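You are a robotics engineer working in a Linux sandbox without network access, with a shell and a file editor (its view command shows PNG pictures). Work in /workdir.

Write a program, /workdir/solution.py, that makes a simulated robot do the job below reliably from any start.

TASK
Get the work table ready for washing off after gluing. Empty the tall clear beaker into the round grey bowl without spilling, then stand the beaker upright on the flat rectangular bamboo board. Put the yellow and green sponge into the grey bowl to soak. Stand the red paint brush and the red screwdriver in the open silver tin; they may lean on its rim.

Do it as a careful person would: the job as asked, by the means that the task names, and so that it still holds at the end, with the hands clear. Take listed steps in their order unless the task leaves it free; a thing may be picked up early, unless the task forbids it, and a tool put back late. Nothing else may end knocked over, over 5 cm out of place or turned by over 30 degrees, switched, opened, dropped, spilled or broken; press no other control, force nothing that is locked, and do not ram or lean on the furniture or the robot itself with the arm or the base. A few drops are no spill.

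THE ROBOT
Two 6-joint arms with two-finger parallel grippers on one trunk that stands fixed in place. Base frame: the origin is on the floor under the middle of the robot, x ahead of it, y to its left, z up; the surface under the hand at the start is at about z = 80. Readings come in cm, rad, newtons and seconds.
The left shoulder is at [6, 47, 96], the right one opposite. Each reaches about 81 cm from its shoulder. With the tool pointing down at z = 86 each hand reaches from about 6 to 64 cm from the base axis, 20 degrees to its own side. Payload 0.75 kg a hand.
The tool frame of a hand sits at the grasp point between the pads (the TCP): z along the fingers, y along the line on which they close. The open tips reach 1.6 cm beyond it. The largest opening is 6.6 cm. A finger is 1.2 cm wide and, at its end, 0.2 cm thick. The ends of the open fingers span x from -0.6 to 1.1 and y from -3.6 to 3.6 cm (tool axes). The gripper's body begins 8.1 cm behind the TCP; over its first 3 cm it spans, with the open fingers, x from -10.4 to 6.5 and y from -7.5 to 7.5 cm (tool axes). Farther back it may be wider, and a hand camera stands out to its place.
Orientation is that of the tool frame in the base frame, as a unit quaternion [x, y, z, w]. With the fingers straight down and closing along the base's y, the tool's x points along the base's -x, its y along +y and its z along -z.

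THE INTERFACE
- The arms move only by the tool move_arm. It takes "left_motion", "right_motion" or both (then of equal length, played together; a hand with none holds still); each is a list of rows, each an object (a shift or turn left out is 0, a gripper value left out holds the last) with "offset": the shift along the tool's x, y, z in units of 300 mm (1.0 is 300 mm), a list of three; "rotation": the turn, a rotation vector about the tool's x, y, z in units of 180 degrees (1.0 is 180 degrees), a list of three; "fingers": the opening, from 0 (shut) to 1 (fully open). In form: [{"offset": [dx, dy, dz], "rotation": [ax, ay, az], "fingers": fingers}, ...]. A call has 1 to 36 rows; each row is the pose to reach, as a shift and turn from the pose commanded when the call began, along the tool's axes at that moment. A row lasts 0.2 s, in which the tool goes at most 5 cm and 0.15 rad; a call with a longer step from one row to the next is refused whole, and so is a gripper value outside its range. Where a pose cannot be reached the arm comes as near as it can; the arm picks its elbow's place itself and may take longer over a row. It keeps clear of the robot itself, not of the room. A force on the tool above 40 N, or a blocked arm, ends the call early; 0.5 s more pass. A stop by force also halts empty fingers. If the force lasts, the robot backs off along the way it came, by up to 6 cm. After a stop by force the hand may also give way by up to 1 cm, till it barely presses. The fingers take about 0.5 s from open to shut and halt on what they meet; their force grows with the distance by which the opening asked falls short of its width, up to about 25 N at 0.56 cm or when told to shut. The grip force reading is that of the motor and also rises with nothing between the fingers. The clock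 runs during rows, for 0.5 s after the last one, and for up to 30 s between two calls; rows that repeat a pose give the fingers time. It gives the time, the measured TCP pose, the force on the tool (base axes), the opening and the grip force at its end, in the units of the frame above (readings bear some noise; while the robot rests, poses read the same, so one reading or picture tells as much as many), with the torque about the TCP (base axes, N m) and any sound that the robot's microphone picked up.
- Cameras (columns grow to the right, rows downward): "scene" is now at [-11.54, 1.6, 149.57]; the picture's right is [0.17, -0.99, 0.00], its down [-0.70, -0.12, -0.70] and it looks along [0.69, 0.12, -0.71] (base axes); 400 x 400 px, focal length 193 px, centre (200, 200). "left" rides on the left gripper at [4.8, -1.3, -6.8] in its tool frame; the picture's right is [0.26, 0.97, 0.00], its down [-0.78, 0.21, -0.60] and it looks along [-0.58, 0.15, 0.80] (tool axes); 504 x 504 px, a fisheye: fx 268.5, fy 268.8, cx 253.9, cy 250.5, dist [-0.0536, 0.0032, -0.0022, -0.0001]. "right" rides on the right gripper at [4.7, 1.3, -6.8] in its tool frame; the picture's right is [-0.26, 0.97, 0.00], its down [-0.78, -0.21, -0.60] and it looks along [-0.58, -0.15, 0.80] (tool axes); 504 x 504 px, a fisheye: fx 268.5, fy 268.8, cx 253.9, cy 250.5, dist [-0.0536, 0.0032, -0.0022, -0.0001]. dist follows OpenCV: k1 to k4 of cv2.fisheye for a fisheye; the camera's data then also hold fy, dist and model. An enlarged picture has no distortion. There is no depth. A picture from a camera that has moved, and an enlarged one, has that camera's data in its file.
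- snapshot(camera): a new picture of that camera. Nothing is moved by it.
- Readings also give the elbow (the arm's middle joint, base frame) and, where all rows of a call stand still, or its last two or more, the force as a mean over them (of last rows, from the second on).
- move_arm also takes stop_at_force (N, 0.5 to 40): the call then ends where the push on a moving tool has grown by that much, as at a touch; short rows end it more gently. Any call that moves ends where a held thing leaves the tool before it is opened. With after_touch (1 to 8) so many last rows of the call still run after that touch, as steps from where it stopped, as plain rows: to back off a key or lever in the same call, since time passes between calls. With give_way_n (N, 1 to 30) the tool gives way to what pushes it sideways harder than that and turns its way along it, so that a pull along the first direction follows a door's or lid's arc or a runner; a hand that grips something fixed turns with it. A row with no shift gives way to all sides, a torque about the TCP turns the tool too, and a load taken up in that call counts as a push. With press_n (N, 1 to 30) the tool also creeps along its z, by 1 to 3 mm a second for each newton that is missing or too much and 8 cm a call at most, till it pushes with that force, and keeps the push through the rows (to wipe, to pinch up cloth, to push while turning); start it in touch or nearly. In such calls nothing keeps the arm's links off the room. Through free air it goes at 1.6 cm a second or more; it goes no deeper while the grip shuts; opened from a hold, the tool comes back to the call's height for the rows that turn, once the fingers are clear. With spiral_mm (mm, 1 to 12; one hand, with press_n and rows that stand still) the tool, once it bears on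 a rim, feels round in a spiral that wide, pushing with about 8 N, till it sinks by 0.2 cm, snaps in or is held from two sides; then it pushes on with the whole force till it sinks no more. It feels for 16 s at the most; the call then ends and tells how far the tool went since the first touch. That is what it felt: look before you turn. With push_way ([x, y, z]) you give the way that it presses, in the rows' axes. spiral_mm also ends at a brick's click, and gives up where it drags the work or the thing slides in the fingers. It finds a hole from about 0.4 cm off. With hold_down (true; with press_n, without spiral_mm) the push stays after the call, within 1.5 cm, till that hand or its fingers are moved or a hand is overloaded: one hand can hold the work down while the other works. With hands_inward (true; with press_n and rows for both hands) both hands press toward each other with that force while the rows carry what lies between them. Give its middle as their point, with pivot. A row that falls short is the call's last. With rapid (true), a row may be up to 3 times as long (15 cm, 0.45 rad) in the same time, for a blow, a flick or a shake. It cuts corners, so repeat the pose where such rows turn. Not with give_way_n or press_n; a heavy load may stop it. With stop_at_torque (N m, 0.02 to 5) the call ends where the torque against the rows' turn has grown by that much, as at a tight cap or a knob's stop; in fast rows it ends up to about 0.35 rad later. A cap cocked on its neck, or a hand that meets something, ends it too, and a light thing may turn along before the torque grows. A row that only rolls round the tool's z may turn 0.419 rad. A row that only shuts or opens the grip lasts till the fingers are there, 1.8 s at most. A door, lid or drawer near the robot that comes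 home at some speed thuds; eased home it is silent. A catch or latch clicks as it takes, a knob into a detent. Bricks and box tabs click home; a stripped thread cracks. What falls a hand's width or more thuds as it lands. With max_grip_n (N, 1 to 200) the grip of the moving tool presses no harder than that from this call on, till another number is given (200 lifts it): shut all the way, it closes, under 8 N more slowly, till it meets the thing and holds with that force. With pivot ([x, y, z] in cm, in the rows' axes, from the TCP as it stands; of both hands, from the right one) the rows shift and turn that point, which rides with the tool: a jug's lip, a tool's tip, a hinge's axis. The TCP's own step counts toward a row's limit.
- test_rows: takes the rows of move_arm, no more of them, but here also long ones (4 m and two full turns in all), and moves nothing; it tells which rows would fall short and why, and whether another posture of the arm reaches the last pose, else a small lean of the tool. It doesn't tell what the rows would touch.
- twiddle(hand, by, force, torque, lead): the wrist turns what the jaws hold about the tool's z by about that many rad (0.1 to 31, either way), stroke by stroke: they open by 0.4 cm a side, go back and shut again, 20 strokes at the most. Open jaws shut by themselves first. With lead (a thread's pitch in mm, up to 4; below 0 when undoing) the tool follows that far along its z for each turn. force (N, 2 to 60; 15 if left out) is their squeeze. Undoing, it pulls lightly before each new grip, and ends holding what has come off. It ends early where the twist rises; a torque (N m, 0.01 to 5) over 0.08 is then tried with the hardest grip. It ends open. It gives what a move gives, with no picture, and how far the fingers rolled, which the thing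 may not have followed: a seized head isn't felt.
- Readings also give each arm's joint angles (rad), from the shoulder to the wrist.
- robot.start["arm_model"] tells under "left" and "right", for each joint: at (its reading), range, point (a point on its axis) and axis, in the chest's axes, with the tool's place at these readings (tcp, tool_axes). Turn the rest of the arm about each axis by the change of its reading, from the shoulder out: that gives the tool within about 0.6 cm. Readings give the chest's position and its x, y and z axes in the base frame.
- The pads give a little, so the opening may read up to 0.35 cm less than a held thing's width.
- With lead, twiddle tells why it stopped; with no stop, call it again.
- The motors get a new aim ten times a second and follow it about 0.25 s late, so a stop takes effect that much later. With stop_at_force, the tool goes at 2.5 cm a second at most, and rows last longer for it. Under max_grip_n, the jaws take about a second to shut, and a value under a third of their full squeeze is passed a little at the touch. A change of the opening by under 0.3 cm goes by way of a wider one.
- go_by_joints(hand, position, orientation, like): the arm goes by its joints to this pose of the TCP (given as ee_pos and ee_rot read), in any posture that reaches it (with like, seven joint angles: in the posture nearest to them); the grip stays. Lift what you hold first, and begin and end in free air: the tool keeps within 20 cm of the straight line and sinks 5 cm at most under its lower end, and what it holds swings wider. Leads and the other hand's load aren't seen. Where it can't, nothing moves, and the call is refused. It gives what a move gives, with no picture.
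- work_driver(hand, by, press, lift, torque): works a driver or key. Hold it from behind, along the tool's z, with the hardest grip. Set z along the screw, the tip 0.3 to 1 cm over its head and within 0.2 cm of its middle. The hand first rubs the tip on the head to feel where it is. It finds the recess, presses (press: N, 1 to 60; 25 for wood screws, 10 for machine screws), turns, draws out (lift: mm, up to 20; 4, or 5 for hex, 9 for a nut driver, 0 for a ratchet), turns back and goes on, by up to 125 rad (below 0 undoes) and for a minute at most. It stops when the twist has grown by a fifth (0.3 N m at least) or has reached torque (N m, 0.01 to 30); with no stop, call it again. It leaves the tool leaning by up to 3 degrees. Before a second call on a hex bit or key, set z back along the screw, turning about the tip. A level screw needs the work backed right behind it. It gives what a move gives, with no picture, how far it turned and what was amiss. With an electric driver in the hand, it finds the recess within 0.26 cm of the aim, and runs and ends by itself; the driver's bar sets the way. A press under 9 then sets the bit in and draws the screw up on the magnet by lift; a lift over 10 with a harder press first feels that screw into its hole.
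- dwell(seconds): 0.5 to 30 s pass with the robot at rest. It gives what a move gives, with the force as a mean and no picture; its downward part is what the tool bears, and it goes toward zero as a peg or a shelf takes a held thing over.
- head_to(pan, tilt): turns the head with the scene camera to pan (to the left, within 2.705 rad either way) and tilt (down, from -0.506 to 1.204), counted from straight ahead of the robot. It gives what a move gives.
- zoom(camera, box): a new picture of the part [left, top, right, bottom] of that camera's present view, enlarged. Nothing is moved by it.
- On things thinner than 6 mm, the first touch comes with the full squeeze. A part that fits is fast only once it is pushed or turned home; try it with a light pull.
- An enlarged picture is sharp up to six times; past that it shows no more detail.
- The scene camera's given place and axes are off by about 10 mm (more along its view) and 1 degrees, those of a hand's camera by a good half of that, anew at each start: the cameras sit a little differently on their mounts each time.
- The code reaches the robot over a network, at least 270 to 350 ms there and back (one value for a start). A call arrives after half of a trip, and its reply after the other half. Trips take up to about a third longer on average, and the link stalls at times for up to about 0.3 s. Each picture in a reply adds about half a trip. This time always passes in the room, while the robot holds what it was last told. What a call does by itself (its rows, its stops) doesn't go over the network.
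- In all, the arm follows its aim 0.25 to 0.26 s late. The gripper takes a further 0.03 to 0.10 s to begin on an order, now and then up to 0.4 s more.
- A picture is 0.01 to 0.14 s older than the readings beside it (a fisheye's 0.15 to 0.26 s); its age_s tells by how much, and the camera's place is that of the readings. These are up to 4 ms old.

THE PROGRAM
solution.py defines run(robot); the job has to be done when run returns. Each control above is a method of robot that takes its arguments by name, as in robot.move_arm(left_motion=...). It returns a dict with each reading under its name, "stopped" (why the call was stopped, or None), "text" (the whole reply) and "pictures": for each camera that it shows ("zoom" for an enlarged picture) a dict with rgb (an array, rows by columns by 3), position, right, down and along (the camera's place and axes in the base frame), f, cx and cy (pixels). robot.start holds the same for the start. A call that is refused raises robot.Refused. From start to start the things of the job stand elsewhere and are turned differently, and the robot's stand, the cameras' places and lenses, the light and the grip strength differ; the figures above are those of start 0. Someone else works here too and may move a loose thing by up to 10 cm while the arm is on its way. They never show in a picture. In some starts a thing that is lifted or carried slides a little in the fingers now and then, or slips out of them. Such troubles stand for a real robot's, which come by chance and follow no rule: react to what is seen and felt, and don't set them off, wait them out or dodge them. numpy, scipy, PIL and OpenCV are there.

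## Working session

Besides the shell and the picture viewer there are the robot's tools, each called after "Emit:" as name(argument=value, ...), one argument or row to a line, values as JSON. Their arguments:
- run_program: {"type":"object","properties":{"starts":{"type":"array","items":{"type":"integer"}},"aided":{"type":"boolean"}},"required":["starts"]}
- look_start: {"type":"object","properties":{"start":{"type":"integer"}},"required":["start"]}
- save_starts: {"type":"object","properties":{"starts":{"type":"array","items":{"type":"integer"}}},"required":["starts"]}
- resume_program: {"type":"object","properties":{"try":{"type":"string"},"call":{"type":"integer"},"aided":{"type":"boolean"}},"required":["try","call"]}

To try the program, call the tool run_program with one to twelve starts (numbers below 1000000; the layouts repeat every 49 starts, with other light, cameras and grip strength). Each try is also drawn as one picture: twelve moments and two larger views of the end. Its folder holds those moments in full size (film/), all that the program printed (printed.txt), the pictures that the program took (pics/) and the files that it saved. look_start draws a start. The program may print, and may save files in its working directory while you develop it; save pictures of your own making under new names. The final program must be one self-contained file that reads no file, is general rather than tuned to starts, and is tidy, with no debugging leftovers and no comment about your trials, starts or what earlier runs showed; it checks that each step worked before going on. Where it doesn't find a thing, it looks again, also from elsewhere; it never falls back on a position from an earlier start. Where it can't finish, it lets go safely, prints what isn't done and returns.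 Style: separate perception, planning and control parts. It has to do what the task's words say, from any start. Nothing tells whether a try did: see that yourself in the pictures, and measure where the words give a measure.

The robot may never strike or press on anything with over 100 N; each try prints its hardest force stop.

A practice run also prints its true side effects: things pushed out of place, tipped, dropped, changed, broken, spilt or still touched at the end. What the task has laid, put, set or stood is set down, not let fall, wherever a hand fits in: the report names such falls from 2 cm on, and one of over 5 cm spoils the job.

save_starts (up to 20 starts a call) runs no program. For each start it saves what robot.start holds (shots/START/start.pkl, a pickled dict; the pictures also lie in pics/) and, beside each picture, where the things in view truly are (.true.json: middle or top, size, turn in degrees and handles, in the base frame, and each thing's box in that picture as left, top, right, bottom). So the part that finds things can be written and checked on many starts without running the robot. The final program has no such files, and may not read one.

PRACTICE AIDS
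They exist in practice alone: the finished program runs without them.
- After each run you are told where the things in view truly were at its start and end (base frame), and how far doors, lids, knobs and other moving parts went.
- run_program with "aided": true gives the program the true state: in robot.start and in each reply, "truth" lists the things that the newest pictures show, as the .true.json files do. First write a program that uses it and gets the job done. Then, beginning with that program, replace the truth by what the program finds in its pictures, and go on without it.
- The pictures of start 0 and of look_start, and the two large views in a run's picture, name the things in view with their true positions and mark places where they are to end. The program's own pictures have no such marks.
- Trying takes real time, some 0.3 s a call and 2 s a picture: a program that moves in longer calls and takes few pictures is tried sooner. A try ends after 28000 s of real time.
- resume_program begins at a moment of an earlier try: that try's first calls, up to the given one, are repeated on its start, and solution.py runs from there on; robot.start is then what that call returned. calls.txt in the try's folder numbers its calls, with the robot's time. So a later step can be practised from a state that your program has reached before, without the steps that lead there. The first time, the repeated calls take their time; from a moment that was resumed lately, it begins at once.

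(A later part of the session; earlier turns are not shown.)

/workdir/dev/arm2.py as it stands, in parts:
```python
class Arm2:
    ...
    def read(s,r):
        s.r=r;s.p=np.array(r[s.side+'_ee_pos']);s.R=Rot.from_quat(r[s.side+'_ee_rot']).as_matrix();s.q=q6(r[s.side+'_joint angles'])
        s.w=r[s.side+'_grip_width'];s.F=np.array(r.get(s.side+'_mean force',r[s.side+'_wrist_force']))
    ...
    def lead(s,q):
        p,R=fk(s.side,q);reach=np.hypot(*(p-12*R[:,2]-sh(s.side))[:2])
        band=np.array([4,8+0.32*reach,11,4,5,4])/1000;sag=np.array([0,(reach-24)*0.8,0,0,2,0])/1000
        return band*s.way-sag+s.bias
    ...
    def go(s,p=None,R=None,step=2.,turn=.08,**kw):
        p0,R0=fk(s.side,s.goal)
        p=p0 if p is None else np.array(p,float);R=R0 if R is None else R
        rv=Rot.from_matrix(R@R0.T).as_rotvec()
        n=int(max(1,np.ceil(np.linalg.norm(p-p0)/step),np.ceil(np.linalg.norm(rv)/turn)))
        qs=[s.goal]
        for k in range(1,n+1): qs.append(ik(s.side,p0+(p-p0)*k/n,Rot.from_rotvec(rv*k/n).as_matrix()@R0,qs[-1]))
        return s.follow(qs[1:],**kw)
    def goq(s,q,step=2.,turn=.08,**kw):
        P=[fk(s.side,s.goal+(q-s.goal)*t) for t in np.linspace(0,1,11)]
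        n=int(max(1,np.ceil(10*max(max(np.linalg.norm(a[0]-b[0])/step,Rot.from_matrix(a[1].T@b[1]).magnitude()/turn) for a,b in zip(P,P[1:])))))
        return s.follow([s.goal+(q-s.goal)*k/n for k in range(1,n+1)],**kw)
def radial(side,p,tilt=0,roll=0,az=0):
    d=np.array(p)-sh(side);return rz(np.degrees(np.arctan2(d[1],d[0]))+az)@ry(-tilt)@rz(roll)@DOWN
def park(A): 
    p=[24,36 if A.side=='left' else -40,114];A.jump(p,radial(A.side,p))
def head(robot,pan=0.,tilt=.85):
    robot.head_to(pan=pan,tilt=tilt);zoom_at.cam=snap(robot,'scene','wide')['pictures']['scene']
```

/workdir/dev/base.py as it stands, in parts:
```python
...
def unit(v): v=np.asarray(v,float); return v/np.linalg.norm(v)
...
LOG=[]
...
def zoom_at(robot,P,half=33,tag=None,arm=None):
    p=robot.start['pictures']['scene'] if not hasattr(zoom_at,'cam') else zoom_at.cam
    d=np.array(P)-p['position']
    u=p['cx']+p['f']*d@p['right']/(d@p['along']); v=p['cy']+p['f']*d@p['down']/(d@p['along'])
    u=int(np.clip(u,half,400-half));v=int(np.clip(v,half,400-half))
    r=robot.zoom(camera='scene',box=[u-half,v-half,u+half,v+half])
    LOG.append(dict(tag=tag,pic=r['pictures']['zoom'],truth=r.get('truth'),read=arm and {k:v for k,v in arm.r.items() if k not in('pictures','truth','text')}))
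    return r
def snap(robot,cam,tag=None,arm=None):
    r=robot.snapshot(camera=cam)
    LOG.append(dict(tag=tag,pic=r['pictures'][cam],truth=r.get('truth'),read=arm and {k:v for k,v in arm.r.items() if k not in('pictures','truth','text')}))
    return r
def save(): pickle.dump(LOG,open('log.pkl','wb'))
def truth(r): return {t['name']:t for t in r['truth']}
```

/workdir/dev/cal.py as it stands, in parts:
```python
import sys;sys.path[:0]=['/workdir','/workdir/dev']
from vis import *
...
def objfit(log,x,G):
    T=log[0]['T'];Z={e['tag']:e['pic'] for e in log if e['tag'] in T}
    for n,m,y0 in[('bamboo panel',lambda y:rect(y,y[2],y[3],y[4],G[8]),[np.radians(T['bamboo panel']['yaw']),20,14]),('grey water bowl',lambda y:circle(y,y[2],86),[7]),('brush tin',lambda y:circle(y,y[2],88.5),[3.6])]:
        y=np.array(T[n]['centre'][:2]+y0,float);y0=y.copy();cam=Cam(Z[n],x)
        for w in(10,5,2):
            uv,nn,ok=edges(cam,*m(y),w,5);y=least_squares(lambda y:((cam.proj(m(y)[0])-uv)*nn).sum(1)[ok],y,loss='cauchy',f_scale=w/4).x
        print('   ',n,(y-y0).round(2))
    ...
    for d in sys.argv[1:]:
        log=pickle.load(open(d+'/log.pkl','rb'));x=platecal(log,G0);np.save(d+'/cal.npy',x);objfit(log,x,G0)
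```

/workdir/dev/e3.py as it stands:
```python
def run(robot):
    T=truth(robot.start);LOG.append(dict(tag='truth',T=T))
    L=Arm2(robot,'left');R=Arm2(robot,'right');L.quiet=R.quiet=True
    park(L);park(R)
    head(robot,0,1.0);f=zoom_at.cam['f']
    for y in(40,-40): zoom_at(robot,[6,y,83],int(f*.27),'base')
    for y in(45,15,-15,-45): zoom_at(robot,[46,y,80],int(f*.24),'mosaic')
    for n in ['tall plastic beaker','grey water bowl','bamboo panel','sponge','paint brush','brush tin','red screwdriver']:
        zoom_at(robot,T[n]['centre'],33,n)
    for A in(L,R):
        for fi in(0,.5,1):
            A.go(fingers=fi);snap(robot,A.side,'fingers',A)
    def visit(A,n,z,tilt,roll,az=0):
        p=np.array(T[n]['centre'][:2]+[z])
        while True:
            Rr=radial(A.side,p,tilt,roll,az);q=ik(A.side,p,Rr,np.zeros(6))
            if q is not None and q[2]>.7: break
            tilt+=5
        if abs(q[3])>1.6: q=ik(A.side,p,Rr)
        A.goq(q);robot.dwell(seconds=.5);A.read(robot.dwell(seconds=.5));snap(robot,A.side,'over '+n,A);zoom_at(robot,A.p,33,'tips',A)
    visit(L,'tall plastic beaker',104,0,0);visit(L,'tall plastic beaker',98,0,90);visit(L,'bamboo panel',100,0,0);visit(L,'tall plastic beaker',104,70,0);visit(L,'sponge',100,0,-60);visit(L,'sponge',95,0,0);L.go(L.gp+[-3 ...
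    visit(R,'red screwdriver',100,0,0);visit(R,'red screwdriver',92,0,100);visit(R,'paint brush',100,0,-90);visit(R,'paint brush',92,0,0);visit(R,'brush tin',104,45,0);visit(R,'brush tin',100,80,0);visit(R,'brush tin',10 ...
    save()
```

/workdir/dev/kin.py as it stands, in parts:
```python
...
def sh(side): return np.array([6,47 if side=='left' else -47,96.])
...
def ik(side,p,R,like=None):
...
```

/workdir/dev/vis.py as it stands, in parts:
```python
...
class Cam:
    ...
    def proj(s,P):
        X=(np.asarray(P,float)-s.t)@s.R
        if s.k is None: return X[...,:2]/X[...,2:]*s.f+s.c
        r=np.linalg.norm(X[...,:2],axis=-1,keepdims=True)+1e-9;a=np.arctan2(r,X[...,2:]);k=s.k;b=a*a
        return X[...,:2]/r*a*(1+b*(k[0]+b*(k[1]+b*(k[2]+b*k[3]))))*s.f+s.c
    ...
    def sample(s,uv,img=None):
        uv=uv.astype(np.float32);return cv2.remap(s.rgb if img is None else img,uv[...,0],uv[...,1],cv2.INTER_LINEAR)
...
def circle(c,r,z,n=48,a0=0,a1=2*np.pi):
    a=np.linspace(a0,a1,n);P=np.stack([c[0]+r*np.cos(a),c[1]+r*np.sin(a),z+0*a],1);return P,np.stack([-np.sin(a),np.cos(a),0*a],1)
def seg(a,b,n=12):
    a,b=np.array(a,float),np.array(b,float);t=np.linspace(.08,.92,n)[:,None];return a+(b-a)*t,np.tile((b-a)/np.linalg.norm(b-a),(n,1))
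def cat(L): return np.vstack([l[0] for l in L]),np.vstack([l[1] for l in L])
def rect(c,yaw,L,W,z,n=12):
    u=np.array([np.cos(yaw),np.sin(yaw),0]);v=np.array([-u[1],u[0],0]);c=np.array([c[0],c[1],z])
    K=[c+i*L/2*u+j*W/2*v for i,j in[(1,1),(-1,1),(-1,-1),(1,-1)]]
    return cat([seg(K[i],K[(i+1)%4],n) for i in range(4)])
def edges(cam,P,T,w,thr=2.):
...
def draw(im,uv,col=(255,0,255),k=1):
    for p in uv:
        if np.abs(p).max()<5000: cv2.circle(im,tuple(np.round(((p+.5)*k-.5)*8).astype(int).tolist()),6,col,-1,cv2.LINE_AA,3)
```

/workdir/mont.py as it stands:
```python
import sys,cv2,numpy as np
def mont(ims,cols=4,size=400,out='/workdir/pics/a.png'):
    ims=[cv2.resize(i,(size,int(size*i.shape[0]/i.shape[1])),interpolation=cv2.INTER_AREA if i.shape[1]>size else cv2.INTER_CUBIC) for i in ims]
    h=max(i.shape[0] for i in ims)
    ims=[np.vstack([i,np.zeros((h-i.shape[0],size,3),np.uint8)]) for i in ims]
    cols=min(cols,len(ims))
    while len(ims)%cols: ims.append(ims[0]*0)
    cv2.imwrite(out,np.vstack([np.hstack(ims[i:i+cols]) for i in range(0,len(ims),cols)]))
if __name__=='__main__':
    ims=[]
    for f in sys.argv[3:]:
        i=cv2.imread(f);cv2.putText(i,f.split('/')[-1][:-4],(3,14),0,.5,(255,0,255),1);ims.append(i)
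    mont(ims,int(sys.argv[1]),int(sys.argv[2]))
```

```bash
cd /workdir; cat > dev/handerr.py <<'E'
import sys;sys.path[:0]=['/workdir','/workdir/dev']
from cal import *
ims=[]
for d in sys.argv[1:]:
    log=pickle.load(open(d+'/log.pkl','rb'));x=np.load(d+'/cal.npy');T=log[0]['T']
    mos=[Cam(e['pic'],x) for e in log if e['tag']=='mosaic']
    b=T['bamboo panel'];w=T['grey water bowl']['centre'];t=T['brush tin']['centre'];sp=T['sponge']
    C=np.array(sp['corners'])[:,:2];e=max([C[1]-C[0],C[2]-C[1]],key=np.linalg.norm)
    P,Tn=cat([rect(b['centre'],np.radians(b['yaw']),20,14,81.9),circle(w,7.1,86),circle(t,3.5,88.5),rect(sp['centre'],np.arctan2(e[1],e[0]),9,6,83.2),seg([w[0]-24.77,-70,80],[w[0]-24.77,70,80],100),seg([17.85,-50,83.3],[17.85,50,83.3],50)])
    ref=[]
    for n,off,col in(('paint brush',-3.5,0),('red screwdriver',-2.8,0),('sponge',0,1),('bamboo panel',0,2),('brush tin',0,3)):
        c=np.array(T[n]['centre'],float);a=np.radians(T[n].get('yaw',np.degrees(np.arctan2(e[1],e[0]))));u=np.array([np.cos(a),np.sin(a),0]);c[2]=T[n].get('top_z',None) or T[n]['foot_top_z'][1]
        r={0:7,1:6,2:13,3:4.5}[col];G=c+off*u+np.random.uniform(-r,r,(200,3))*[1,1,0];ref.append(G)
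    ref.append(np.array([w[0]-24.77,0,80])+np.random.uniform(-1,1,(300,3))*[3,55,0])
    G=np.vstack(ref);col=np.zeros((len(G),3))
    for c in mos:
        uv=c.proj(G);ok=(uv.min(1)>0)&(uv.max(1)<399);col[ok]=c.sample(uv[None])[0][ok]
    print(d)
    for e in log:
        if e['tag'].startswith('over'):
            side='left' if e['tag'][5:] in('tall plastic beaker','bamboo panel','sponge') else 'right'
            rd=e['read'];p=np.array(rd[side+'_ee_pos']);R=Rot.from_quat(rd[side+'_ee_rot']).as_matrix()
            if R[2,2]>-.8: continue
            pic=e['pic'];best=None
            fm=[f['pic']['rgb'] for f in log if f['tag'].startswith('over') and (f['tag'][5:] in('tall plastic beaker','bamboo panel','sponge'))==(side=='left')]
            free=cv2.erode((np.max(fm,0).mean(2)>110).astype(np.uint8),np.ones((7,7)))
            y=np.zeros(6);pr=np.array([.7,.7,.7,.06,.06,.06])
            for sg in(12,6,3):
                sm=cv2.GaussianBlur(pic['rgb'].astype(np.float32)*free[...,None],(0,0),sg)/(cv2.GaussianBlur(free.astype(np.float32),(0,0),sg)[...,None]+1e-4);ok=Cam(pic,y).sample(Cam(pic,y).proj(G)[None],free)[0]>0
                def res(y):
                    c=Cam(pic,y);a=c.sample(c.proj(G[ok])[None],sm)[0];b=col[ok];return np.concatenate([((a-a.mean(0))/a.std()-(b-b.mean(0))/b.std()).ravel(),y/pr*sg/3])
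                y=least_squares(res,y,x_scale=pr,jac=lambda y:np.stack([(res(y+h)-res(y-h))/2/h.sum() for h in np.diag(pr*.1)],1)).x
            for ww in(6,3,2):
                uv,n,ok=edges(Cam(pic,y),P,Tn,ww,5);ok&=Cam(pic).sample(uv[None],free)[0]>0
                res=lambda y:np.concatenate([((Cam(pic,y).proj(P)-uv)*n).sum(1)[ok],y/pr])
                y=least_squares(res,y,x_scale=pr,loss='cauchy',f_scale=ww/4).x
            c0,c1=Cam(pic),Cam(pic,y);dR=c1.R@c0.R.T;pt=c1.t+dR@(p-c0.t)
            print(side[0],np.delete(rd[side+'_joint angles'],2).round(1),'dTCP',(pt-p).round(1),'tool',(R.T@(pt-p)).round(1),'rot world',np.degrees(Rot.from_matrix(dR).as_rotvec()).round(1),'tool',np.degrees(R.T@Rot.from_matrix(dR).as_rotvec()).round(1),np.median(np.abs(res(y))).round(2),ok.sum())
        if e['tag']=='tips' and len(ims)<8:
            rd=e['read'];side='left' if len(ims)<6 else 'right';p=np.array(rd[side+'_ee_pos']);R=Rot.from_quat(rd[side+'_ee_rot']).as_matrix()
            im=e['pic']['rgb'][...,::-1].copy();K=cat([seg([-.6,s*3.4,1.6],[1.1,s*3.4,1.6],8) for s in(1,-1)]+[seg([0,0,0],[0,0,-20],30),seg([0,-7.5,-9],[0,7.5,-9],30)])[0]
            draw(im,Cam(e['pic'],x).proj(p+K@R.T));ims.append(im)
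mont(ims)
E
python3 dev/handerr.py runs/007_start{0,1,34} | tr -s ' '
```

```text
runs/007_start0
l [ 0.4 0.1 1.5 0. 1.5 -0. ] dTCP [ 0.3 -0.2 -0.5] tool [-0.3 -0.1 0.5] rot world [ 2.6 -1.2 -1. ] tool [-2.9 0. 1. ] 0.2 182
l [0.4 0.1 1.7 0. 1.3 1.6] dTCP [-0.2 0.2 -0.2] tool [-0.1 0.3 0.2] rot world [ 2.5 -3.1 -1.7] tool [ 1.8 -3.7 1.6] 0.3 105
l [-0. -0.1 1.9 -0. 1.4 0. ] dTCP [-1. -1.2 -0.6] tool [ 1. -1.2 0.6] rot world [-0.8 -3.5 -1. ] tool [ 0.9 -3.5 1. ] 0.21 78
l [ 0.7 0.3 1.4 0. 1.5 -1. ] dTCP [-0.3 -0.3 -0.7] tool [-0.4 -0.2 0.7] rot world [ 2.7 -1.8 -1.2] tool [-1.4 3. 1.2] 0.2 197
l [ 0.7 0.3 1.5 -0. 1.3 -0. ] dTCP [ 0.1 -0.2 -0.6] tool [-0.2 -0. 0.6] rot world [ 1.8 -2. -1.7] tool [-2.7 -0.4 1.7] 0.43 152
r [ 0.4 0.4 1.2 -0. 1.5 -0. ] dTCP [0. 0. 0.] tool [0. 0. 0.] rot world [ 0. 0. -0.] tool [-0. -0. 0.] 0.0 0
r [ 0.4 0.5 1.4 -0. 1.3 -1.7] dTCP [-4. 1. -1.2] tool [-2.9 2.9 1.2] rot world [-0.5 -5.8 -4.5] tool [4.7 3.4 4.6] 1.0 172
r [ 0.8 0.7 0.8 -0. 1.5 1.6] dTCP [-0. -0.4 0.3] tool [-0.2 -0.3 -0.4] rot world [-3.2 -0.1 3.2] tool [ 2.2 -1.8 -3.5] 0.08 69
r [ 0.8 0.8 0.7 -0. 1.6 -0. ] dTCP [ 0. -1. 0.4] tool [ 0.7 -0.7 -0.4] rot world [-3.5 0.2 3.3] tool [ 2.3 2.7 -3.3] 0.22 72
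runs/007_start1
l [ 0.7 0.1 1.5 -0. 1.5 -0. ] dTCP [ 0.1 -0.2 -0.1] tool [-0.2 -0.1 0.1] rot world [ 2.5 -1.9 -1. ] tool [-3.2 0.2 1. ] 0.24 183
l [0.7 0.1 1.7 0. 1.3 1.6] dTCP [-0.1 0. -0.4] tool [0. 0.1 0.4] rot world [ 2.3 -2.3 -2.2] tool [ 0.3 -3.3 2.2] 0.35 108
l [ 0.1 0.2 1.5 -0. 1.4 0. ] dTCP [ 0.1 -0.1 0.1] tool [-0.1 -0.1 -0.1] rot world [ 3.6 0.2 -1.7] tool [-3.6 0.6 1.6] 0.18 72
l [ 0.9 0.7 0.8 -0. 1.6 -1. ] dTCP [-0.2 -0.1 -0.4] tool [-0.1 -0.2 0.4] rot world [ 1. -2.1 0.1] tool [-1.7 1.7 0.1] 0.3 148
l [ 0.9 0.8 0.8 -0. 1.6 0. ] dTCP [ 0.1 0.1 -0.2] tool [-0.1 0.1 0.2] rot world [ 1.3 -1.7 -1.2] tool [-2.1 -0.1 1.2] 0.33 129
r [ 0.5 0.2 1.5 0. 1.4 -0. ] dTCP [-0.6 0.2 0. ] tool [ 0.5 0.5 -0. ] rot world [ 3.4 -1.9 -4.8] tool [-2.2 -3.2 4.8] 0.19 104
r [ 0.5 0.3 1.7 -0. 1.2 -1.7] dTCP [-0.2 1.3 0.5] tool [-1.1 -0.6 -0.5] rot world [ 0.9 -1.1 -4.1] tool [ 1.5 -0.2 4.1] 0.41 208
r [0.8 0. 1.7 0. 1.4 1.6] dTCP [-0.2 0.8 -0. ] tool [ 0.7 0.4 -0. ] rot world [ 1.3 -2.3 -4.2] tool [-2.6 -0.6 4.2] 0.11 89
r [ 0.8 0.1 1.9 0. 1.1 -0. ] dTCP [-0.6 0.4 -0.3] tool [0.1 0.7 0.3] rot world [ 4.2 -1.7 -4.2] tool [-1.9 -4.1 4.1] 0.49 103
runs/007_start34
l [ 1. 0.6 0.8 -0. 1.5 -0. ] dTCP [-0.5 0.3 -0.1] tool [ 0.5 -0.3 -0.1] rot world [ 0.3 -0.2 -0.1] tool [-0.3 0.1 0.1] 0.3 204
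l [ 1. 0.7 0.9 -0. 1.4 1.6] dTCP [-0.2 -0.2 0.1] tool [ 0.3 -0. -0.1] rot world [ 1. 0.5 -0. ] tool [-1.1 -0.2 0.1] 0.14 122
l [ 0.4 0.4 1.2 -0. 1.5 0. ] dTCP [-2.3 0.3 -0.1] tool [ 2.2 -0.6 0.2] rot world [-4. -3.6 1.2] tool [ 2.4 -4.8 -1.2] 0.3 90
r [ 0.2 0.1 1.7 -0. 1.4 -0. ] dTCP [ 0.6 -0.8 0.4] tool [-0.4 -0.9 -0.4] rot world [-3.4 -0.9 1. ] tool [ 3.6 -0.1 -1. ] 0.1 87
r [ 0.2 0.1 1.9 -0. 1.1 -1.7] dTCP [0.4 0.2 0.2] tool [ 0. -0.4 -0.2] rot world [-2.3 -1.8 1.7] tool [ 0.7 2.9 -1.7] 0.08 175
r [ 0.7 0.4 1.3 -0. 1.5 1.6] dTCP [-0.3 -0.6 0.2] tool [-0.3 -0.7 -0.2] rot world [-2.3 -2.4 0.6] tool [-0.5 -3.3 -0.6] 0.13 98
r [ 0.7 0.4 1.5 -0. 1.3 -0. ] dTCP [0.7 0.7 0.4] tool [-1. 0.1 -0.4] rot world [-3.4 -1.5 -0.4] tool [3.6 1. 0.4] 0.57 113
```

View /workdir/pics/a.png

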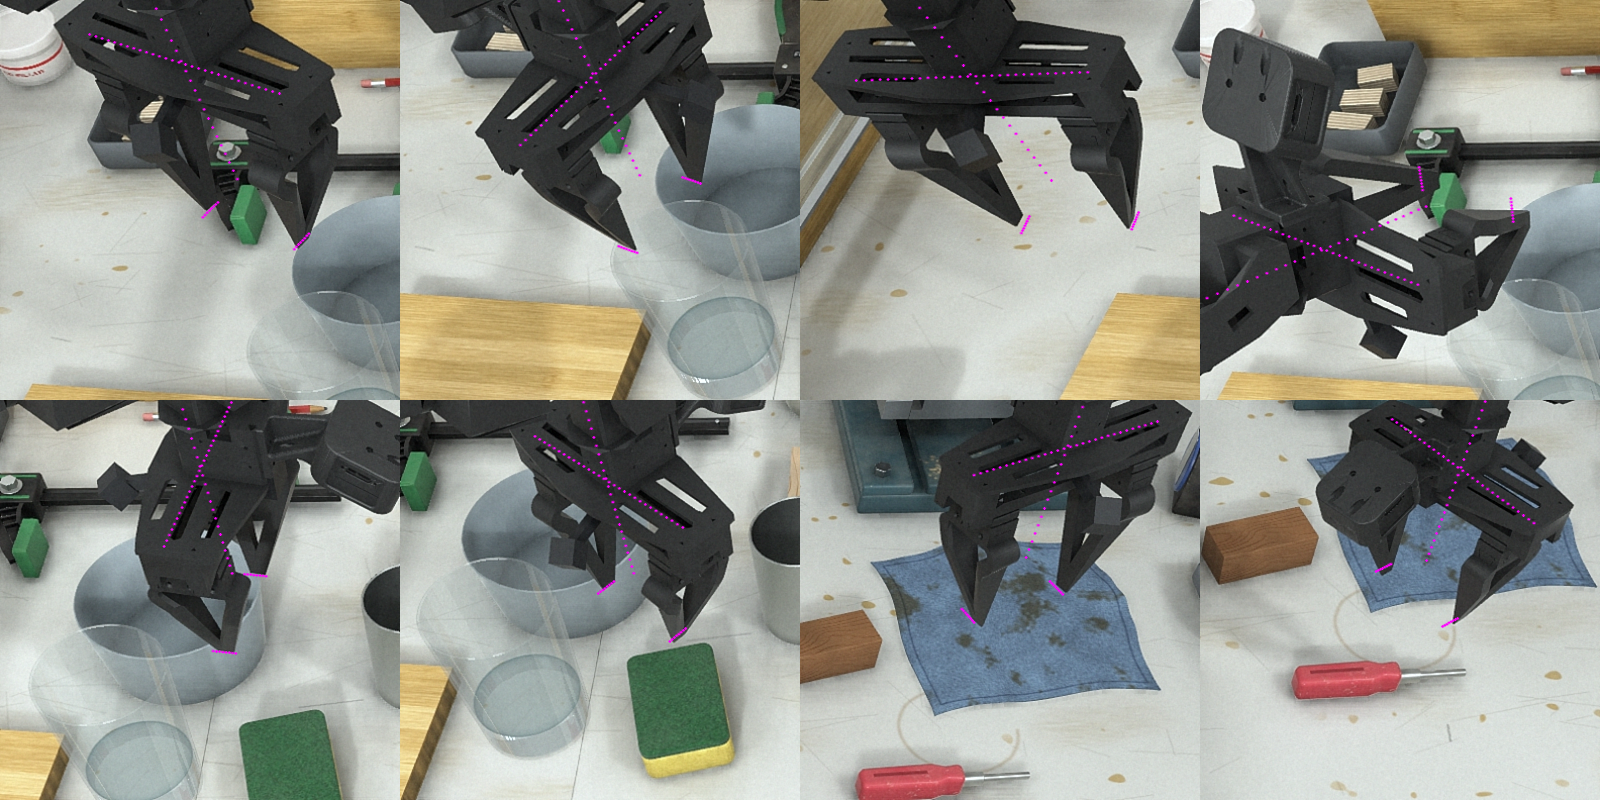

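```bash
cd /workdir; sed -i 's|sag=np.array(\[0,(reach-24)\*0.8,0,0,2,0\])/1000|sag=np.array([0,(reach-14)*0.78,7,-3,1,0])/1000|' dev/arm2.py
cat > dev/e4.py <<'E'
def run(robot):
    T=truth(robot.start);LOG.append(dict(tag='truth',T=T))
    L=Arm2(robot,'left');R=Arm2(robot,'right')
    park(L);park(R)
    head(robot,0,1.0);f=zoom_at.cam['f']
    for y in(40,-40): zoom_at(robot,[-1,y,83],int(f*.36),'base')
    for y in(45,15,-15,-45): zoom_at(robot,[46,y,80],int(f*.24),'mosaic')
    for n in ['tall plastic beaker','grey water bowl','bamboo panel','sponge','paint brush','brush tin','red screwdriver']:
        zoom_at(robot,T[n]['centre'],33,n)
    def show(tag,P=None):
        r=zoom_at(robot,L.p+[0,0,-4] if P is None else P,33,tag,L);t=truth(r).get('tall plastic beaker')
        if t: print('   ',tag,t['centre'],t['tilt'],t['foot_top_z'],'in tool',(L.R.T@(np.array(t['centre'])-L.p)).round(1),{k:v for k,v in t.items() if k not in('name','centre','size','yaw','tilt','foot_top_z','box')})
    b=np.array(T['tall plastic beaker']['centre']);w=np.array(T['grey water bowl']['centre']);bd=np.array(T['bamboo panel']['centre'])
    back=b[0]>36
    roll=90 if back else 0
    R0=radial('left',b,0,roll);off=-4.35*R0[:,1]
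    g=np.array([*(b+off)[:2],90.3])
    L.goq(ik('left',g+[0,0,7],R0),fingers=.6);snap(robot,'left','pre',L)
    L.go(g,step=1);L.go();snap(robot,'left','at',L);show('at')
    L.go(fingers=0);L.go();show('shut')
    L.go(g+[0,0,10],step=1);show('up');snap(robot,'left','up',L)
    lip=np.array([0,8.85,-1.7]) if back else np.array([4.5,4.35,-1.7])
    u=unit((w-sh('left'))*[1,1,0])
    for tilt,h,d,turn in[(45,19,2,.05),(60,15.5,2.5,.04),(70,13.5,2.5,.02),(80,12,2.5,.012),(90,12,2,.012),(100,12.5,2,.02),(106,13.5,2,.02),(90,13,2,.05),(60,15.5,2,.05),(45,19,2,.05)]:
        Rr=radial('left',w,tilt,roll);P=np.array([w[0],w[1],80+h])+d*u
        L.go(P-Rr@lip,Rr,step=1.,turn=turn)
        if turn<.05: show('t%d'%tilt,P)
        if tilt in(80,106): snap(robot,'left','t',L)
    R0=radial('left',bd,0,roll);g=np.array([*(bd-4.35*R0[:,1])[:2],92.2])
    L.goq(ik('left',g+[0,0,8],R0),step=1.,turn=.05)
    L.go(g+[0,0,1.5],step=1);show('low')
    for k in range(4): L.go(L.gp-[0,0,.5],step=.25);show('d')
    L.go(fingers=.5);L.go();show('open')
    L.go(g+[0,0,8]);show('end')
    save()
E
cat dev/base.py dev/kin.py dev/arm2.py dev/e4.py > solution.py
```

```text
(no output)
```

Emit:
run_program(
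  starts=[50,53],
  aided=true,
)

```text
start 50: the program ran to its end; ended at 88 s after 63 calls; force stops 1, the hardest at 40 N; side effects: none; picture: runs/008_start50/film.png
truly, at the start (base frame, cm): tall plastic beaker middle [35.1, 22.3, 86.0], turned 43.0 degrees; grey water bowl middle [55.0, 25.0, 83.0], turned -90.0 degrees; bamboo panel middle [48.0, 42.5, 80.9], turned -174.0 degrees; sponge middle [41.1, 4.8, 81.6]; paint brush middle [32.2, -21.2, 80.6], turned -87.0 degrees; brush tin middle [51.4, -15.2, 84.2], turned 57.0 degrees; red screwdriver middle [42.7, -28.1, 81.1], turned -56.0 degrees; maple glue block middle [62.0, 5.0, 81.6], turned 0.0 degrees
truly, at the end (base frame, cm): tall plastic beaker middle [50.8, 40.1, 87.9], turned 69.0 degrees; grey water bowl middle [55.0, 25.0, 83.0], turned -90.0 degrees; bamboo panel middle [48.1, 42.5, 80.9], turned -173.0 degrees; sponge middle [41.1, 4.8, 81.6]; paint brush middle [32.2, -21.2, 80.6], turned -87.0 degrees; brush tin middle [51.4, -15.2, 84.2], turned 57.0 degrees; red screwdriver middle [42.7, -28.1, 81.1], turned -56.0 degrees; green trigger clamp middle [68.5, 29.0, 81.7], turned -90.0 degrees; green trigger clamp jaw middle [73.2, 24.3, 81.4], slid to 12.0 (shut 0.0, open 15.0); plywood offcut middle [76.0, 51.2, 81.1], turned -99.0 degrees; front parallel clamp handle middle [31.3, 67.7, 84.4], turned to 0.0 degrees (shut -2880.0, open 2880.0); plywood offcut middle [79.4, 50.8, 81.1], turned -87.0 degrees; scrap tray middle [79.5, 51.0, 81.5], turned 0.0 degrees; green trigger clamp trigger middle [78.4, 20.1, 81.3], turned to -0.0 degrees (shut 0.0, open 22.0); maple glue block middle [62.0, 5.0, 81.6], turned 0.0 degrees; plywood offcut middle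 [82.8, 50.4, 81.1], turned -75.0 degrees
truly, parts that move: front parallel clamp handle turns from -2880 (shut) to 2880 (open) degrees: 0 at the start, 0 to 0 on the way, 0 at the end; green trigger clamp jaw slides from 0 (shut) to 150 (open) mm: 120 at the start, 120 to 120 on the way, 120 at the end; green trigger clamp trigger turns from 0 (shut) to 22 (open) degrees: -0 at the start, -0 to -0 on the way, -0 at the end; green trigger clamp release button slides from 0 (shut) to 5 (open) mm: -0 at the start, -0 to -0 on the way, -0 at the end
)"]
l 71.2 goal [ 47.5  38.2 100.2] err [-0.21 -0.19 -6.22] [ -36. -131.  431.  120. -603. -106.] F [16. -4. -3.] w 0.27 32.9 q [ 0.17  0.1   1.89  0.12  0.85 -0.  ]  
l 73.7 goal [47.5 38.2 93.7] err [ 2.9  -1.65 -1.72] [ -17.  -88.  249.  140. -543. -124.] F [-2. -1. -1.] w 0.38 32.8 q [ 0.19  0.19  1.86  0.14  0.7  -0.02] stopped in row 7 (left hand): the force on the tool passed its limit at 40 N (the readings are from after the stop); the commanded pose is now the measured one ['stops so far: 1, the hardest at 40 N', 'stopped in row 7 (left hand): the force on the tool passed its limit at 40 N (the readings are from after the stop); the commanded pose is now the measured one']
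    low [51.2, 40.2, 87.9] 0 [81.9, 94.0] in tool [1.1 4.2 3.4] {}
l 75.5 goal [50.5 36.5 91.5] err [0.02 0.03 0.54] [-2. -8. -8.  4. 13. -2.] F [ 3. -1.  7.] w 0.36 32.9 q [ 0.19  0.19  1.86  0.15  0.7  -0.03]  ['stops so far: 1, the hardest at 40 N']
    d [51.2, 40.2, 87.9] 0 [81.9, 93.9] in tool [1.2 4.2 3.4] {}
l 77.5 goal [50.5 36.5 91. ] err [0.1  0.02 1.03] [ -2. -16. -11.   3.  19.   2.] F [ 7. -2. 19.] w 0.36 33.1 q [ 0.19  0.19  1.87  0.15  0.69 -0.03]  ['stops so far: 1, the hardest at 40 N']
    d [51.3, 40.2, 87.9] 1 [81.9, 94.0] in tool [1.2 4.2 3.4] {}
l 79.3 goal [50.5 36.5 90.5] err [0.16 0.01 1.53] [ -2. -29.  -8.   4.  11.   1.] F [ 4. -1. 23.] w 0.38 33.0 q [ 0.19  0.18  1.88  0.15  0.67 -0.03]  ['stops so far: 1, the hardest at 40 N']
    d [51.4, 40.2, 88.0] 1 [81.8, 94.1] in tool [1.2 4.2 3.3] {}
l 81.2 goal [50.5 36.5 90. ] err [ 0.32 -0.01  2.04] [ -4. -37. -10.   3.  10.   2.] F [ 2. -0. 24.] w 0.38 33.5 q [ 0.19  0.18  1.88  0.15  0.65 -0.03]  ['stops so far: 1, the hardest at 40 N']
    d [51.5, 40.2, 88.0] 1 [81.8, 94.1] in tool [1.3 4.2 3.3] {}
l 82.9 goal [50.5 36.5 90. ] err [0.05 0.04 0.75] [ -2. -16.   1.  -1.   2.   5.] F [ 1.  0. 11.] w 3.28 0.1 q [ 0.19  0.21  1.89  0.15  0.65 -0.03]  ['stops so far: 1, the hardest at 40 N']
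l 84.1 goal [50.5 36.5 90. ] err [0.03 0.05 0.71] [ -2. -16.   1.  -1.   2.   5.] F [-1. -0.  4.] w 3.28 0.1 q [ 0.19  0.21  1.89  0.15  0.65 -0.03]  ['stops so far: 1, the hardest at 40 N']
    open [51.1, 39.9, 88.1] 3 [81.8, 94.4] in tool [0.7 3.7 2. ] {}
l 86.8 goal [ 47.5  38.2 100.2] err [ 0.03 -0.02  1.05] [  3. -17. -11.  -6.   7.  14.] F [ 1. -1. -8.] w 3.28 0.0 q [ 0.16 -0.02  1.81  0.12  0.95 -0.  ]  ['stops so far: 1, the hardest at 40 N']
    end [50.8, 40.1, 87.9] 0 [81.9, 93.9] in tool [ 2.4  3.9 13.1] {}

start 53: the program ran to its end; ended at 83 s after 63 calls; force stops 0; side effects: none; picture: runs/008_start53/film.png
truly, at the start (base frame, cm): tall plastic beaker middle [39.8, 25.2, 86.0], turned -71.0 degrees; grey water bowl middle [60.0, 25.0, 83.0], turned -90.0 degrees; bamboo panel middle [47.8, 43.3, 80.9], turned 163.0 degrees; sponge middle [55.6, 5.1, 81.6]; paint brush middle [45.0, -9.9, 80.6], turned 77.0 degrees; brush tin middle [56.8, -6.2, 84.2], turned 130.0 degrees; grey sander stand middle [76.8, 176.6, 37.5], turned -90.0 degrees; red screwdriver middle [56.6, -23.5, 81.1], turned -59.0 degrees
truly, at the end (base frame, cm): tall plastic beaker middle [48.2, 43.2, 87.9], turned -43.0 degrees; grey water bowl middle [60.0, 25.0, 83.0], turned -90.0 degrees; bamboo panel middle [47.8, 43.3, 80.9], turned 163.0 degrees; sponge middle [55.6, 5.1, 81.6]; paint brush middle [45.0, -9.9, 80.6], turned 77.0 degrees; brush tin middle [56.8, -6.2, 84.2], turned 130.0 degrees; grey sander stand middle [76.8, 176.6, 37.5], turned -90.0 degrees; red screwdriver middle [56.6, -23.5, 81.1], turned -59.0 degrees; green trigger clamp middle [73.5, 29.0, 81.7], turned -90.0 degrees; front parallel clamp handle middle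 [36.3, 67.7, 84.4], turned to 0.0 degrees (shut -2880.0, open 2880.0); plywood offcut middle [81.0, 51.2, 81.1], turned -99.0 degrees; green trigger clamp jaw middle [78.2, 24.3, 81.4], slid to 12.0 (shut 0.0, open 15.0); plywood offcut middle [84.4, 50.8, 81.1], turned -87.0 degrees; scrap tray middle [84.5, 51.0, 81.5], turned 0.0 degrees; side parallel clamp middle [55.5, 77.0, 88.6], turned 179.0 degrees; green trigger clamp release button middle [78.7, 18.1, 81.4], slid to -0.0 (shut 0.0, open 0.5)
truly, parts that move: long trigger clamp trigger turns from 0 (shut) to 22 (open) degrees: -0 at the start, -0 to -0 on the way, -0 at the end; long trigger clamp jaw slides from 0 (shut) to 610 (open) mm: 444.8 at the start, 444.8 to 444.8 on the way, 444.8 at the end; front parallel clamp handle turns from -2880 (shut) to 2880 (open) degrees: 0 at the start, 0 to 0 on the way, 0 at the end; green trigger clamp jaw slides from 0 (shut) to 150 (open) mm: 120 at the start, 120 to 120 on the way, 120 at the end; green trigger clamp trigger turns from 0 (shut) to 22 (open) degrees: -0 at the start, -0 to -0 on the way, -0 at the end; green trigger clamp release button slides from 0 (shut) to 5 (open) mm: -0 at the start, -0 to -0 on the way, -0 at the end
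, 97.9] 102 [90.4, 105.4] in tool [0.1 4.1 4.1] {}
l 53.3 goal [ 61.1  24.5 102.5] err [ 0.1   0.28 -0.28] [-5.  3.  2. -0.  6.  9.] F [ 2. -2.  6.] w 0.22 32.5 q [ 0.38  0.52  1.88  0.   -1.1   1.58]  
    t106 [65.9, 22.8, 99.3] 108 [91.4, 107.3] in tool [0.1 4.2 4.2] {}
l 56.3 goal [ 63.4  23.6 101.8] err [0.08 0.31 0.38] [-5. -5. -2.  5. -0.  7.] F [  0.  -1. -11.] w 0.22 32.9 q [ 0.38  0.44  1.78  0.   -0.67  1.58]  
l 59.3 goal [ 67.3  22.  102.3] err [0.02 0.15 0.07] [-5. -0.  2. 19. -3. -9.] F [-19.   6.  -3.] w 0.22 33.4 q [0.38 0.5  1.31 0.02 0.28 1.56]  
l 61.3 goal [ 68.8  21.4 104.1] err [0.06 0.15 0.09] [-5.  2. -4.  9.  3.  2.] F [-25.  11.  -7.] w 0.22 33.4 q [0.38 0.7  0.78 0.01 0.89 1.57]  
l 68.0 goal [ 52.1  42.9 100.2] err [-0.14 -0.1   0.03] [-1. -6.  7.  7. -4.  3.] F [21. -3.  2.] w 0.22 33.4 q [0.09 0.36 1.27 0.01 1.51 1.57]  
l 70.2 goal [52.1 42.9 93.7] err [ 0.05 -0.06 -0.17] [-1.  4.  3.  7. -7.  2.] F [ 1. -1.  6.] w 0.22 32.9 q [0.09 0.41 1.43 0.01 1.31 1.57]  
    low [48.1, 43.2, 89.3] 3 [83.0, 95.6] in tool [-0.   4.1  4.2] {}
l 71.9 goal [52.1 42.9 93.2] err [-0.09 -0.03 -0.2 ] [-1.  1.  7.  7. -6.  2.] F [ 2. -1.  6.] w 0.22 32.8 q [0.09 0.41 1.44 0.01 1.3  1.57]  
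    d [48.0, 43.3, 88.8] 3 [82.5, 95.1] in tool [-0.1  4.1  4.2] {}
l 73.5 goal [52.1 42.9 92.7] err [-0.08 -0.02 -0.15] [-2. -0.  6.  7. -6.  0.] F [ 1. -1.  5.] w 0.22 33.0 q [0.09 0.41 1.45 0.01 1.28 1.57]  
    d [48.0, 43.3, 88.3] 3 [82.1, 94.6] in tool [-0.1  4.1  4.2] {}
l 75.2 goal [52.1 42.9 92.2] err [-0.01 -0.04  0.01] [-2. -2.  2.  7. -3.  0.] F [ 2. -0.  7.] w 0.22 32.7 q [0.09 0.42 1.45 0.01 1.27 1.57]  
    d [48.1, 43.3, 88.1] 2 [81.8, 94.3] in tool [-0.1  4.1  4.1] {}
l 76.8 goal [52.1 42.9 91.7] err [ 0.16 -0.04  0.32] [-2. -5. -0.  7. -8.  0.] F [ 7. -1. 12.] w 0.22 33.3 q [0.09 0.42 1.46 0.01 1.25 1.57]  
    d [48.2, 43.3, 88.0] 1 [81.9, 94.0] in tool [-0.1  4.2  4. ] {}
l 79.0 goal [52.1 42.9 91.7] err [ 0.17 -0.03  0.28] [ -2.  -7.   2.   5. -12.   0.] F [ 9. -1.  3.] w 3.33 0.1 q [0.09 0.42 1.46 0.   1.25 1.57]  
l 80.0 goal [52.1 42.9 91.7] err [ 0.16 -0.03  0.27] [ -2.  -7.   2.   5. -12.   0.] F [ 9. -1.  3.] w 3.33 0.1 q [0.09 0.42 1.46 0.   1.25 1.57]  
    open [48.2, 43.2, 87.9] 0 [81.9, 93.9] in tool [-0.   4.2  4. ] {}
l 82.3 goal [ 52.1  42.9 100.2] err [0.11 0.05 0.18] [-4. -4. -2.  7. -7.  2.] F [ 3. -0. -7.] w 3.33 0.2 q [0.08 0.36 1.26 0.01 1.51 1.57]  
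    end [48.2, 43.2, 87.9] 0 [81.9, 93.9] in tool [ 0.   4.2 12.4] {}
```

```bash
cd /workdir; for s in 50 53; do cat runs/008_start$s/printed.txt | tr -s ' ' | sed 's/\[ /[/g; s/\. / /g' | grep -v "^. .*] $" ; done; for s in 50 53; do ls runs/008_start$s/pics/*.png | tail -n +18 | head -16; done | xargs python3 mont.py 8 240
```

```text
 at [35.1, 22.3, 86.0] 0 [80.0, 92.0] in tool [-0.1 4.5 4.1] {}
 shut [35.2, 22.0, 86.0] 0 [80.0, 92.1] in tool [-0.4 4.3 4.1] {}
 up [35.2, 21.9, 96.4] 0 [90.3, 102.4] in tool [-0.3 4.4 3.9] {}
 t60 [63.4, 19.6, 96.7] 60 [89.2, 104.1] in tool [-0.3 2.9 4.3] {}
 t70 [63.1, 19.0, 95.2] 70 [88.3, 102.1] in tool [-0.3 2.3 4.5] {}
 t80 [62.4, 18.9, 95.0] 79 [88.8, 101.1] in tool [-0.2 1.9 4.5] {}
 t90 [61.3, 19.0, 96.3] 90 [91.1, 101.5] in tool [-0.2 1.7 4.5] {}
 t100 [60.5, 19.4, 97.6] 99 [91.4, 103.8] in tool [-0.2 1.6 4.6] {}
 t106 [59.8, 19.5, 99.2] 105 [92.6, 105.9] in tool [-0 1.6 4.5] {}
l 64.0 goal [58.4 18.7 98.5] err [-0.12 0.02 0.3 ] [0 -8 33 -783 -11 782.] F [-2 -1 -2.] w 0.27 33.2 q [0.52 0.33 1.74 -1.84 0.09 1.89] ["left hand out of reach, approached as far as the arm can: row 11 (row 11: the arm can't take that pose from this posture; short by 0.9 cm and 0.052 rad)"]
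l 65.3 goal [59 18.4 101 ] err [-0.67 0.28 -2 ] [9 -54 317 -1223 -487 1221.] F [-1 1 -1.] w 0.27 32.7 q [0.52 0.33 1.72 -1.35 0.09 1.39] ["left hand out of reach, approached as far as the arm can: row 2 (row 2: the arm can't take that pose from this posture; short by 0.4 cm and 0.087 rad)"]
l 73.7 goal [47.5 38.2 93.7] err [2.9 -1.65 -1.72] [-17 -88 249 140 -543 -124.] F [-2 -1 -1.] w 0.38 32.8 q [0.19 0.19 1.86 0.14 0.7 -0.02] stopped in row 7 (left hand): the force on the tool passed its limit at 40 N (the readings are from after the stop); the commanded pose is now the measured one ['stops so far: 1, the hardest at 40 N', 'stopped in row 7 (left hand): the force on the tool passed its limit at 40 N (the readings are from after the stop); the commanded pose is now the measured one']
 low [51.2, 40.2, 87.9] 0 [81.9, 94.0] in tool [1.1 4.2 3.4] {}
l 75.5 goal [50.5 36.5 91.5] err [0.02 0.03 0.54] [-2 -8 -8 4 13 -2.] F [3 -1 7.] w 0.36 32.9 q [0.19 0.19 1.86 0.15 0.7 -0.03] ['stops so far: 1, the hardest at 40 N']
 d [51.2, 40.2, 87.9] 0 [81.9, 93.9] in tool [1.2 4.2 3.4] {}
l 77.5 goal [50.5 36.5 91 ] err [0.1 0.02 1.03] [-2 -16 -11 3 19 2.] F [7 -2 19.] w 0.36 33.1 q [0.19 0.19 1.87 0.15 0.69 -0.03] ['stops so far: 1, the hardest at 40 N']
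 d [51.3, 40.2, 87.9] 1 [81.9, 94.0] in tool [1.2 4.2 3.4] {}
l 79.3 goal [50.5 36.5 90.5] err [0.16 0.01 1.53] [-2 -29 -8 4 11 1.] F [4 -1 23.] w 0.38 33.0 q [0.19 0.18 1.88 0.15 0.67 -0.03] ['stops so far: 1, the hardest at 40 N']
 d [51.4, 40.2, 88.0] 1 [81.8, 94.1] in tool [1.2 4.2 3.3] {}
l 81.2 goal [50.5 36.5 90 ] err [0.32 -0.01 2.04] [-4 -37 -10 3 10 2.] F [2 -0 24.] w 0.38 33.5 q [0.19 0.18 1.88 0.15 0.65 -0.03] ['stops so far: 1, the hardest at 40 N']
 d [51.5, 40.2, 88.0] 1 [81.8, 94.1] in tool [1.3 4.2 3.3] {}
l 82.9 goal [50.5 36.5 90 ] err [0.05 0.04 0.75] [-2 -16 1 -1 2 5.] F [1 0 11.] w 3.28 0.1 q [0.19 0.21 1.89 0.15 0.65 -0.03] ['stops so far: 1, the hardest at 40 N']
l 84.1 goal [50.5 36.5 90 ] err [0.03 0.05 0.71] [-2 -16 1 -1 2 5.] F [-1 -0 4.] w 3.28 0.1 q [0.19 0.21 1.89 0.15 0.65 -0.03] ['stops so far: 1, the hardest at 40 N']
 open [51.1, 39.9, 88.1] 3 [81.8, 94.4] in tool [0.7 3.7 2 ] {}
l 86.8 goal [47.5 38.2 100.2] err [0.03 -0.02 1.05] [3 -17 -11 -6 7 14.] F [1 -1 -8.] w 3.28 0.0 q [0.16 -0.02 1.81 0.12 0.95 -0 ] ['stops so far: 1, the hardest at 40 N']
 end [50.8, 40.1, 87.9] 0 [81.9, 93.9] in tool [2.4 3.9 13.1] {}
 at [39.8, 25.2, 86.0] 0 [80.0, 92.0] in tool [-0.2 4.2 4.1] {}
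 shut [39.7, 25.3, 86.0] 0 [80.0, 92.0] in tool [-0.2 4.2 4 ] {}
 up [40.1, 25.0, 96.2] 3 [89.8, 102.5] in tool [-0.2 4 4.1] {}
 t60 [69.2, 21.5, 96.4] 62 [88.0, 104.9] in tool [-0.1 4.1 4.2] {}
 t70 [68.8, 21.6, 95.6] 72 [87.6, 103.5] in tool [0 4 4.2] {}
 t80 [68.3, 21.8, 95.7] 82 [88.6, 102.9] in tool [-0 4.2 4.1] {}
 t90 [67.2, 22.2, 97.0] 92 [90.4, 103.7] in tool [0.1 4.1 4.2] {}
 t100 [66.4, 22.7, 97.9] 102 [90.4, 105.4] in tool [0.1 4.1 4.1] {}
 t106 [65.9, 22.8, 99.3] 108 [91.4, 107.3] in tool [0.1 4.2 4.2] {}
 low [48.1, 43.2, 89.3] 3 [83.0, 95.6] in tool [-0 4.1 4.2] {}
 d [48.0, 43.3, 88.8] 3 [82.5, 95.1] in tool [-0.1 4.1 4.2] {}
 d [48.0, 43.3, 88.3] 3 [82.1, 94.6] in tool [-0.1 4.1 4.2] {}
 d [48.1, 43.3, 88.1] 2 [81.8, 94.3] in tool [-0.1 4.1 4.1] {}
 d [48.2, 43.3, 88.0] 1 [81.9, 94.0] in tool [-0.1 4.2 4 ] {}
 open [48.2, 43.2, 87.9] 0 [81.9, 93.9] in tool [-0 4.2 4 ] {}
 end [48.2, 43.2, 87.9] 0 [81.9, 93.9] in tool [0 4.2 12.4] {}
```

View /workdir/pics/a.png

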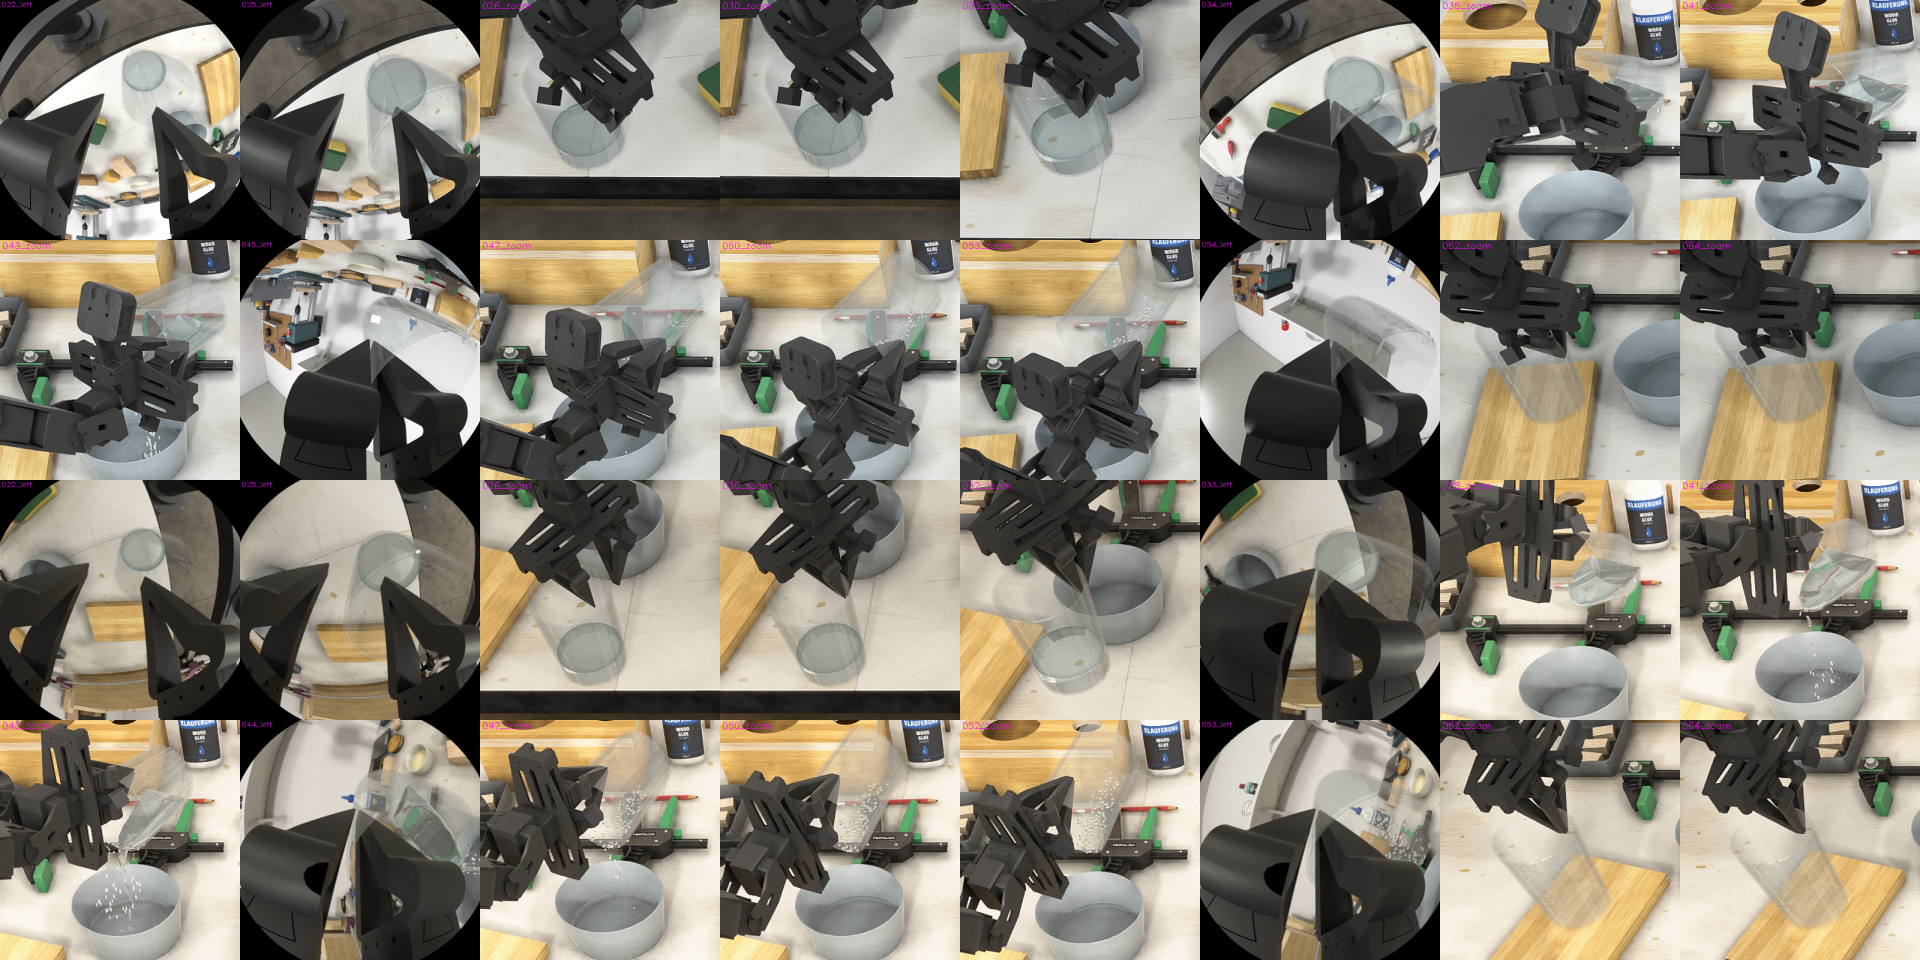

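```bash
cd /workdir; ls runs/008_start53/film | tr '\n' ' '; python3 mont.py 3 600 runs/008_start53/pics/{043,052,064}_zoom.png
```

```text
00_0s.png 01_5s.png 02_11s.png 03_16s.png 04_27s.png 05_33s.png 06_44s.png 07_51s.png 08_61s.png 09_68s.png 10_79s.png 11_83s.png 
```

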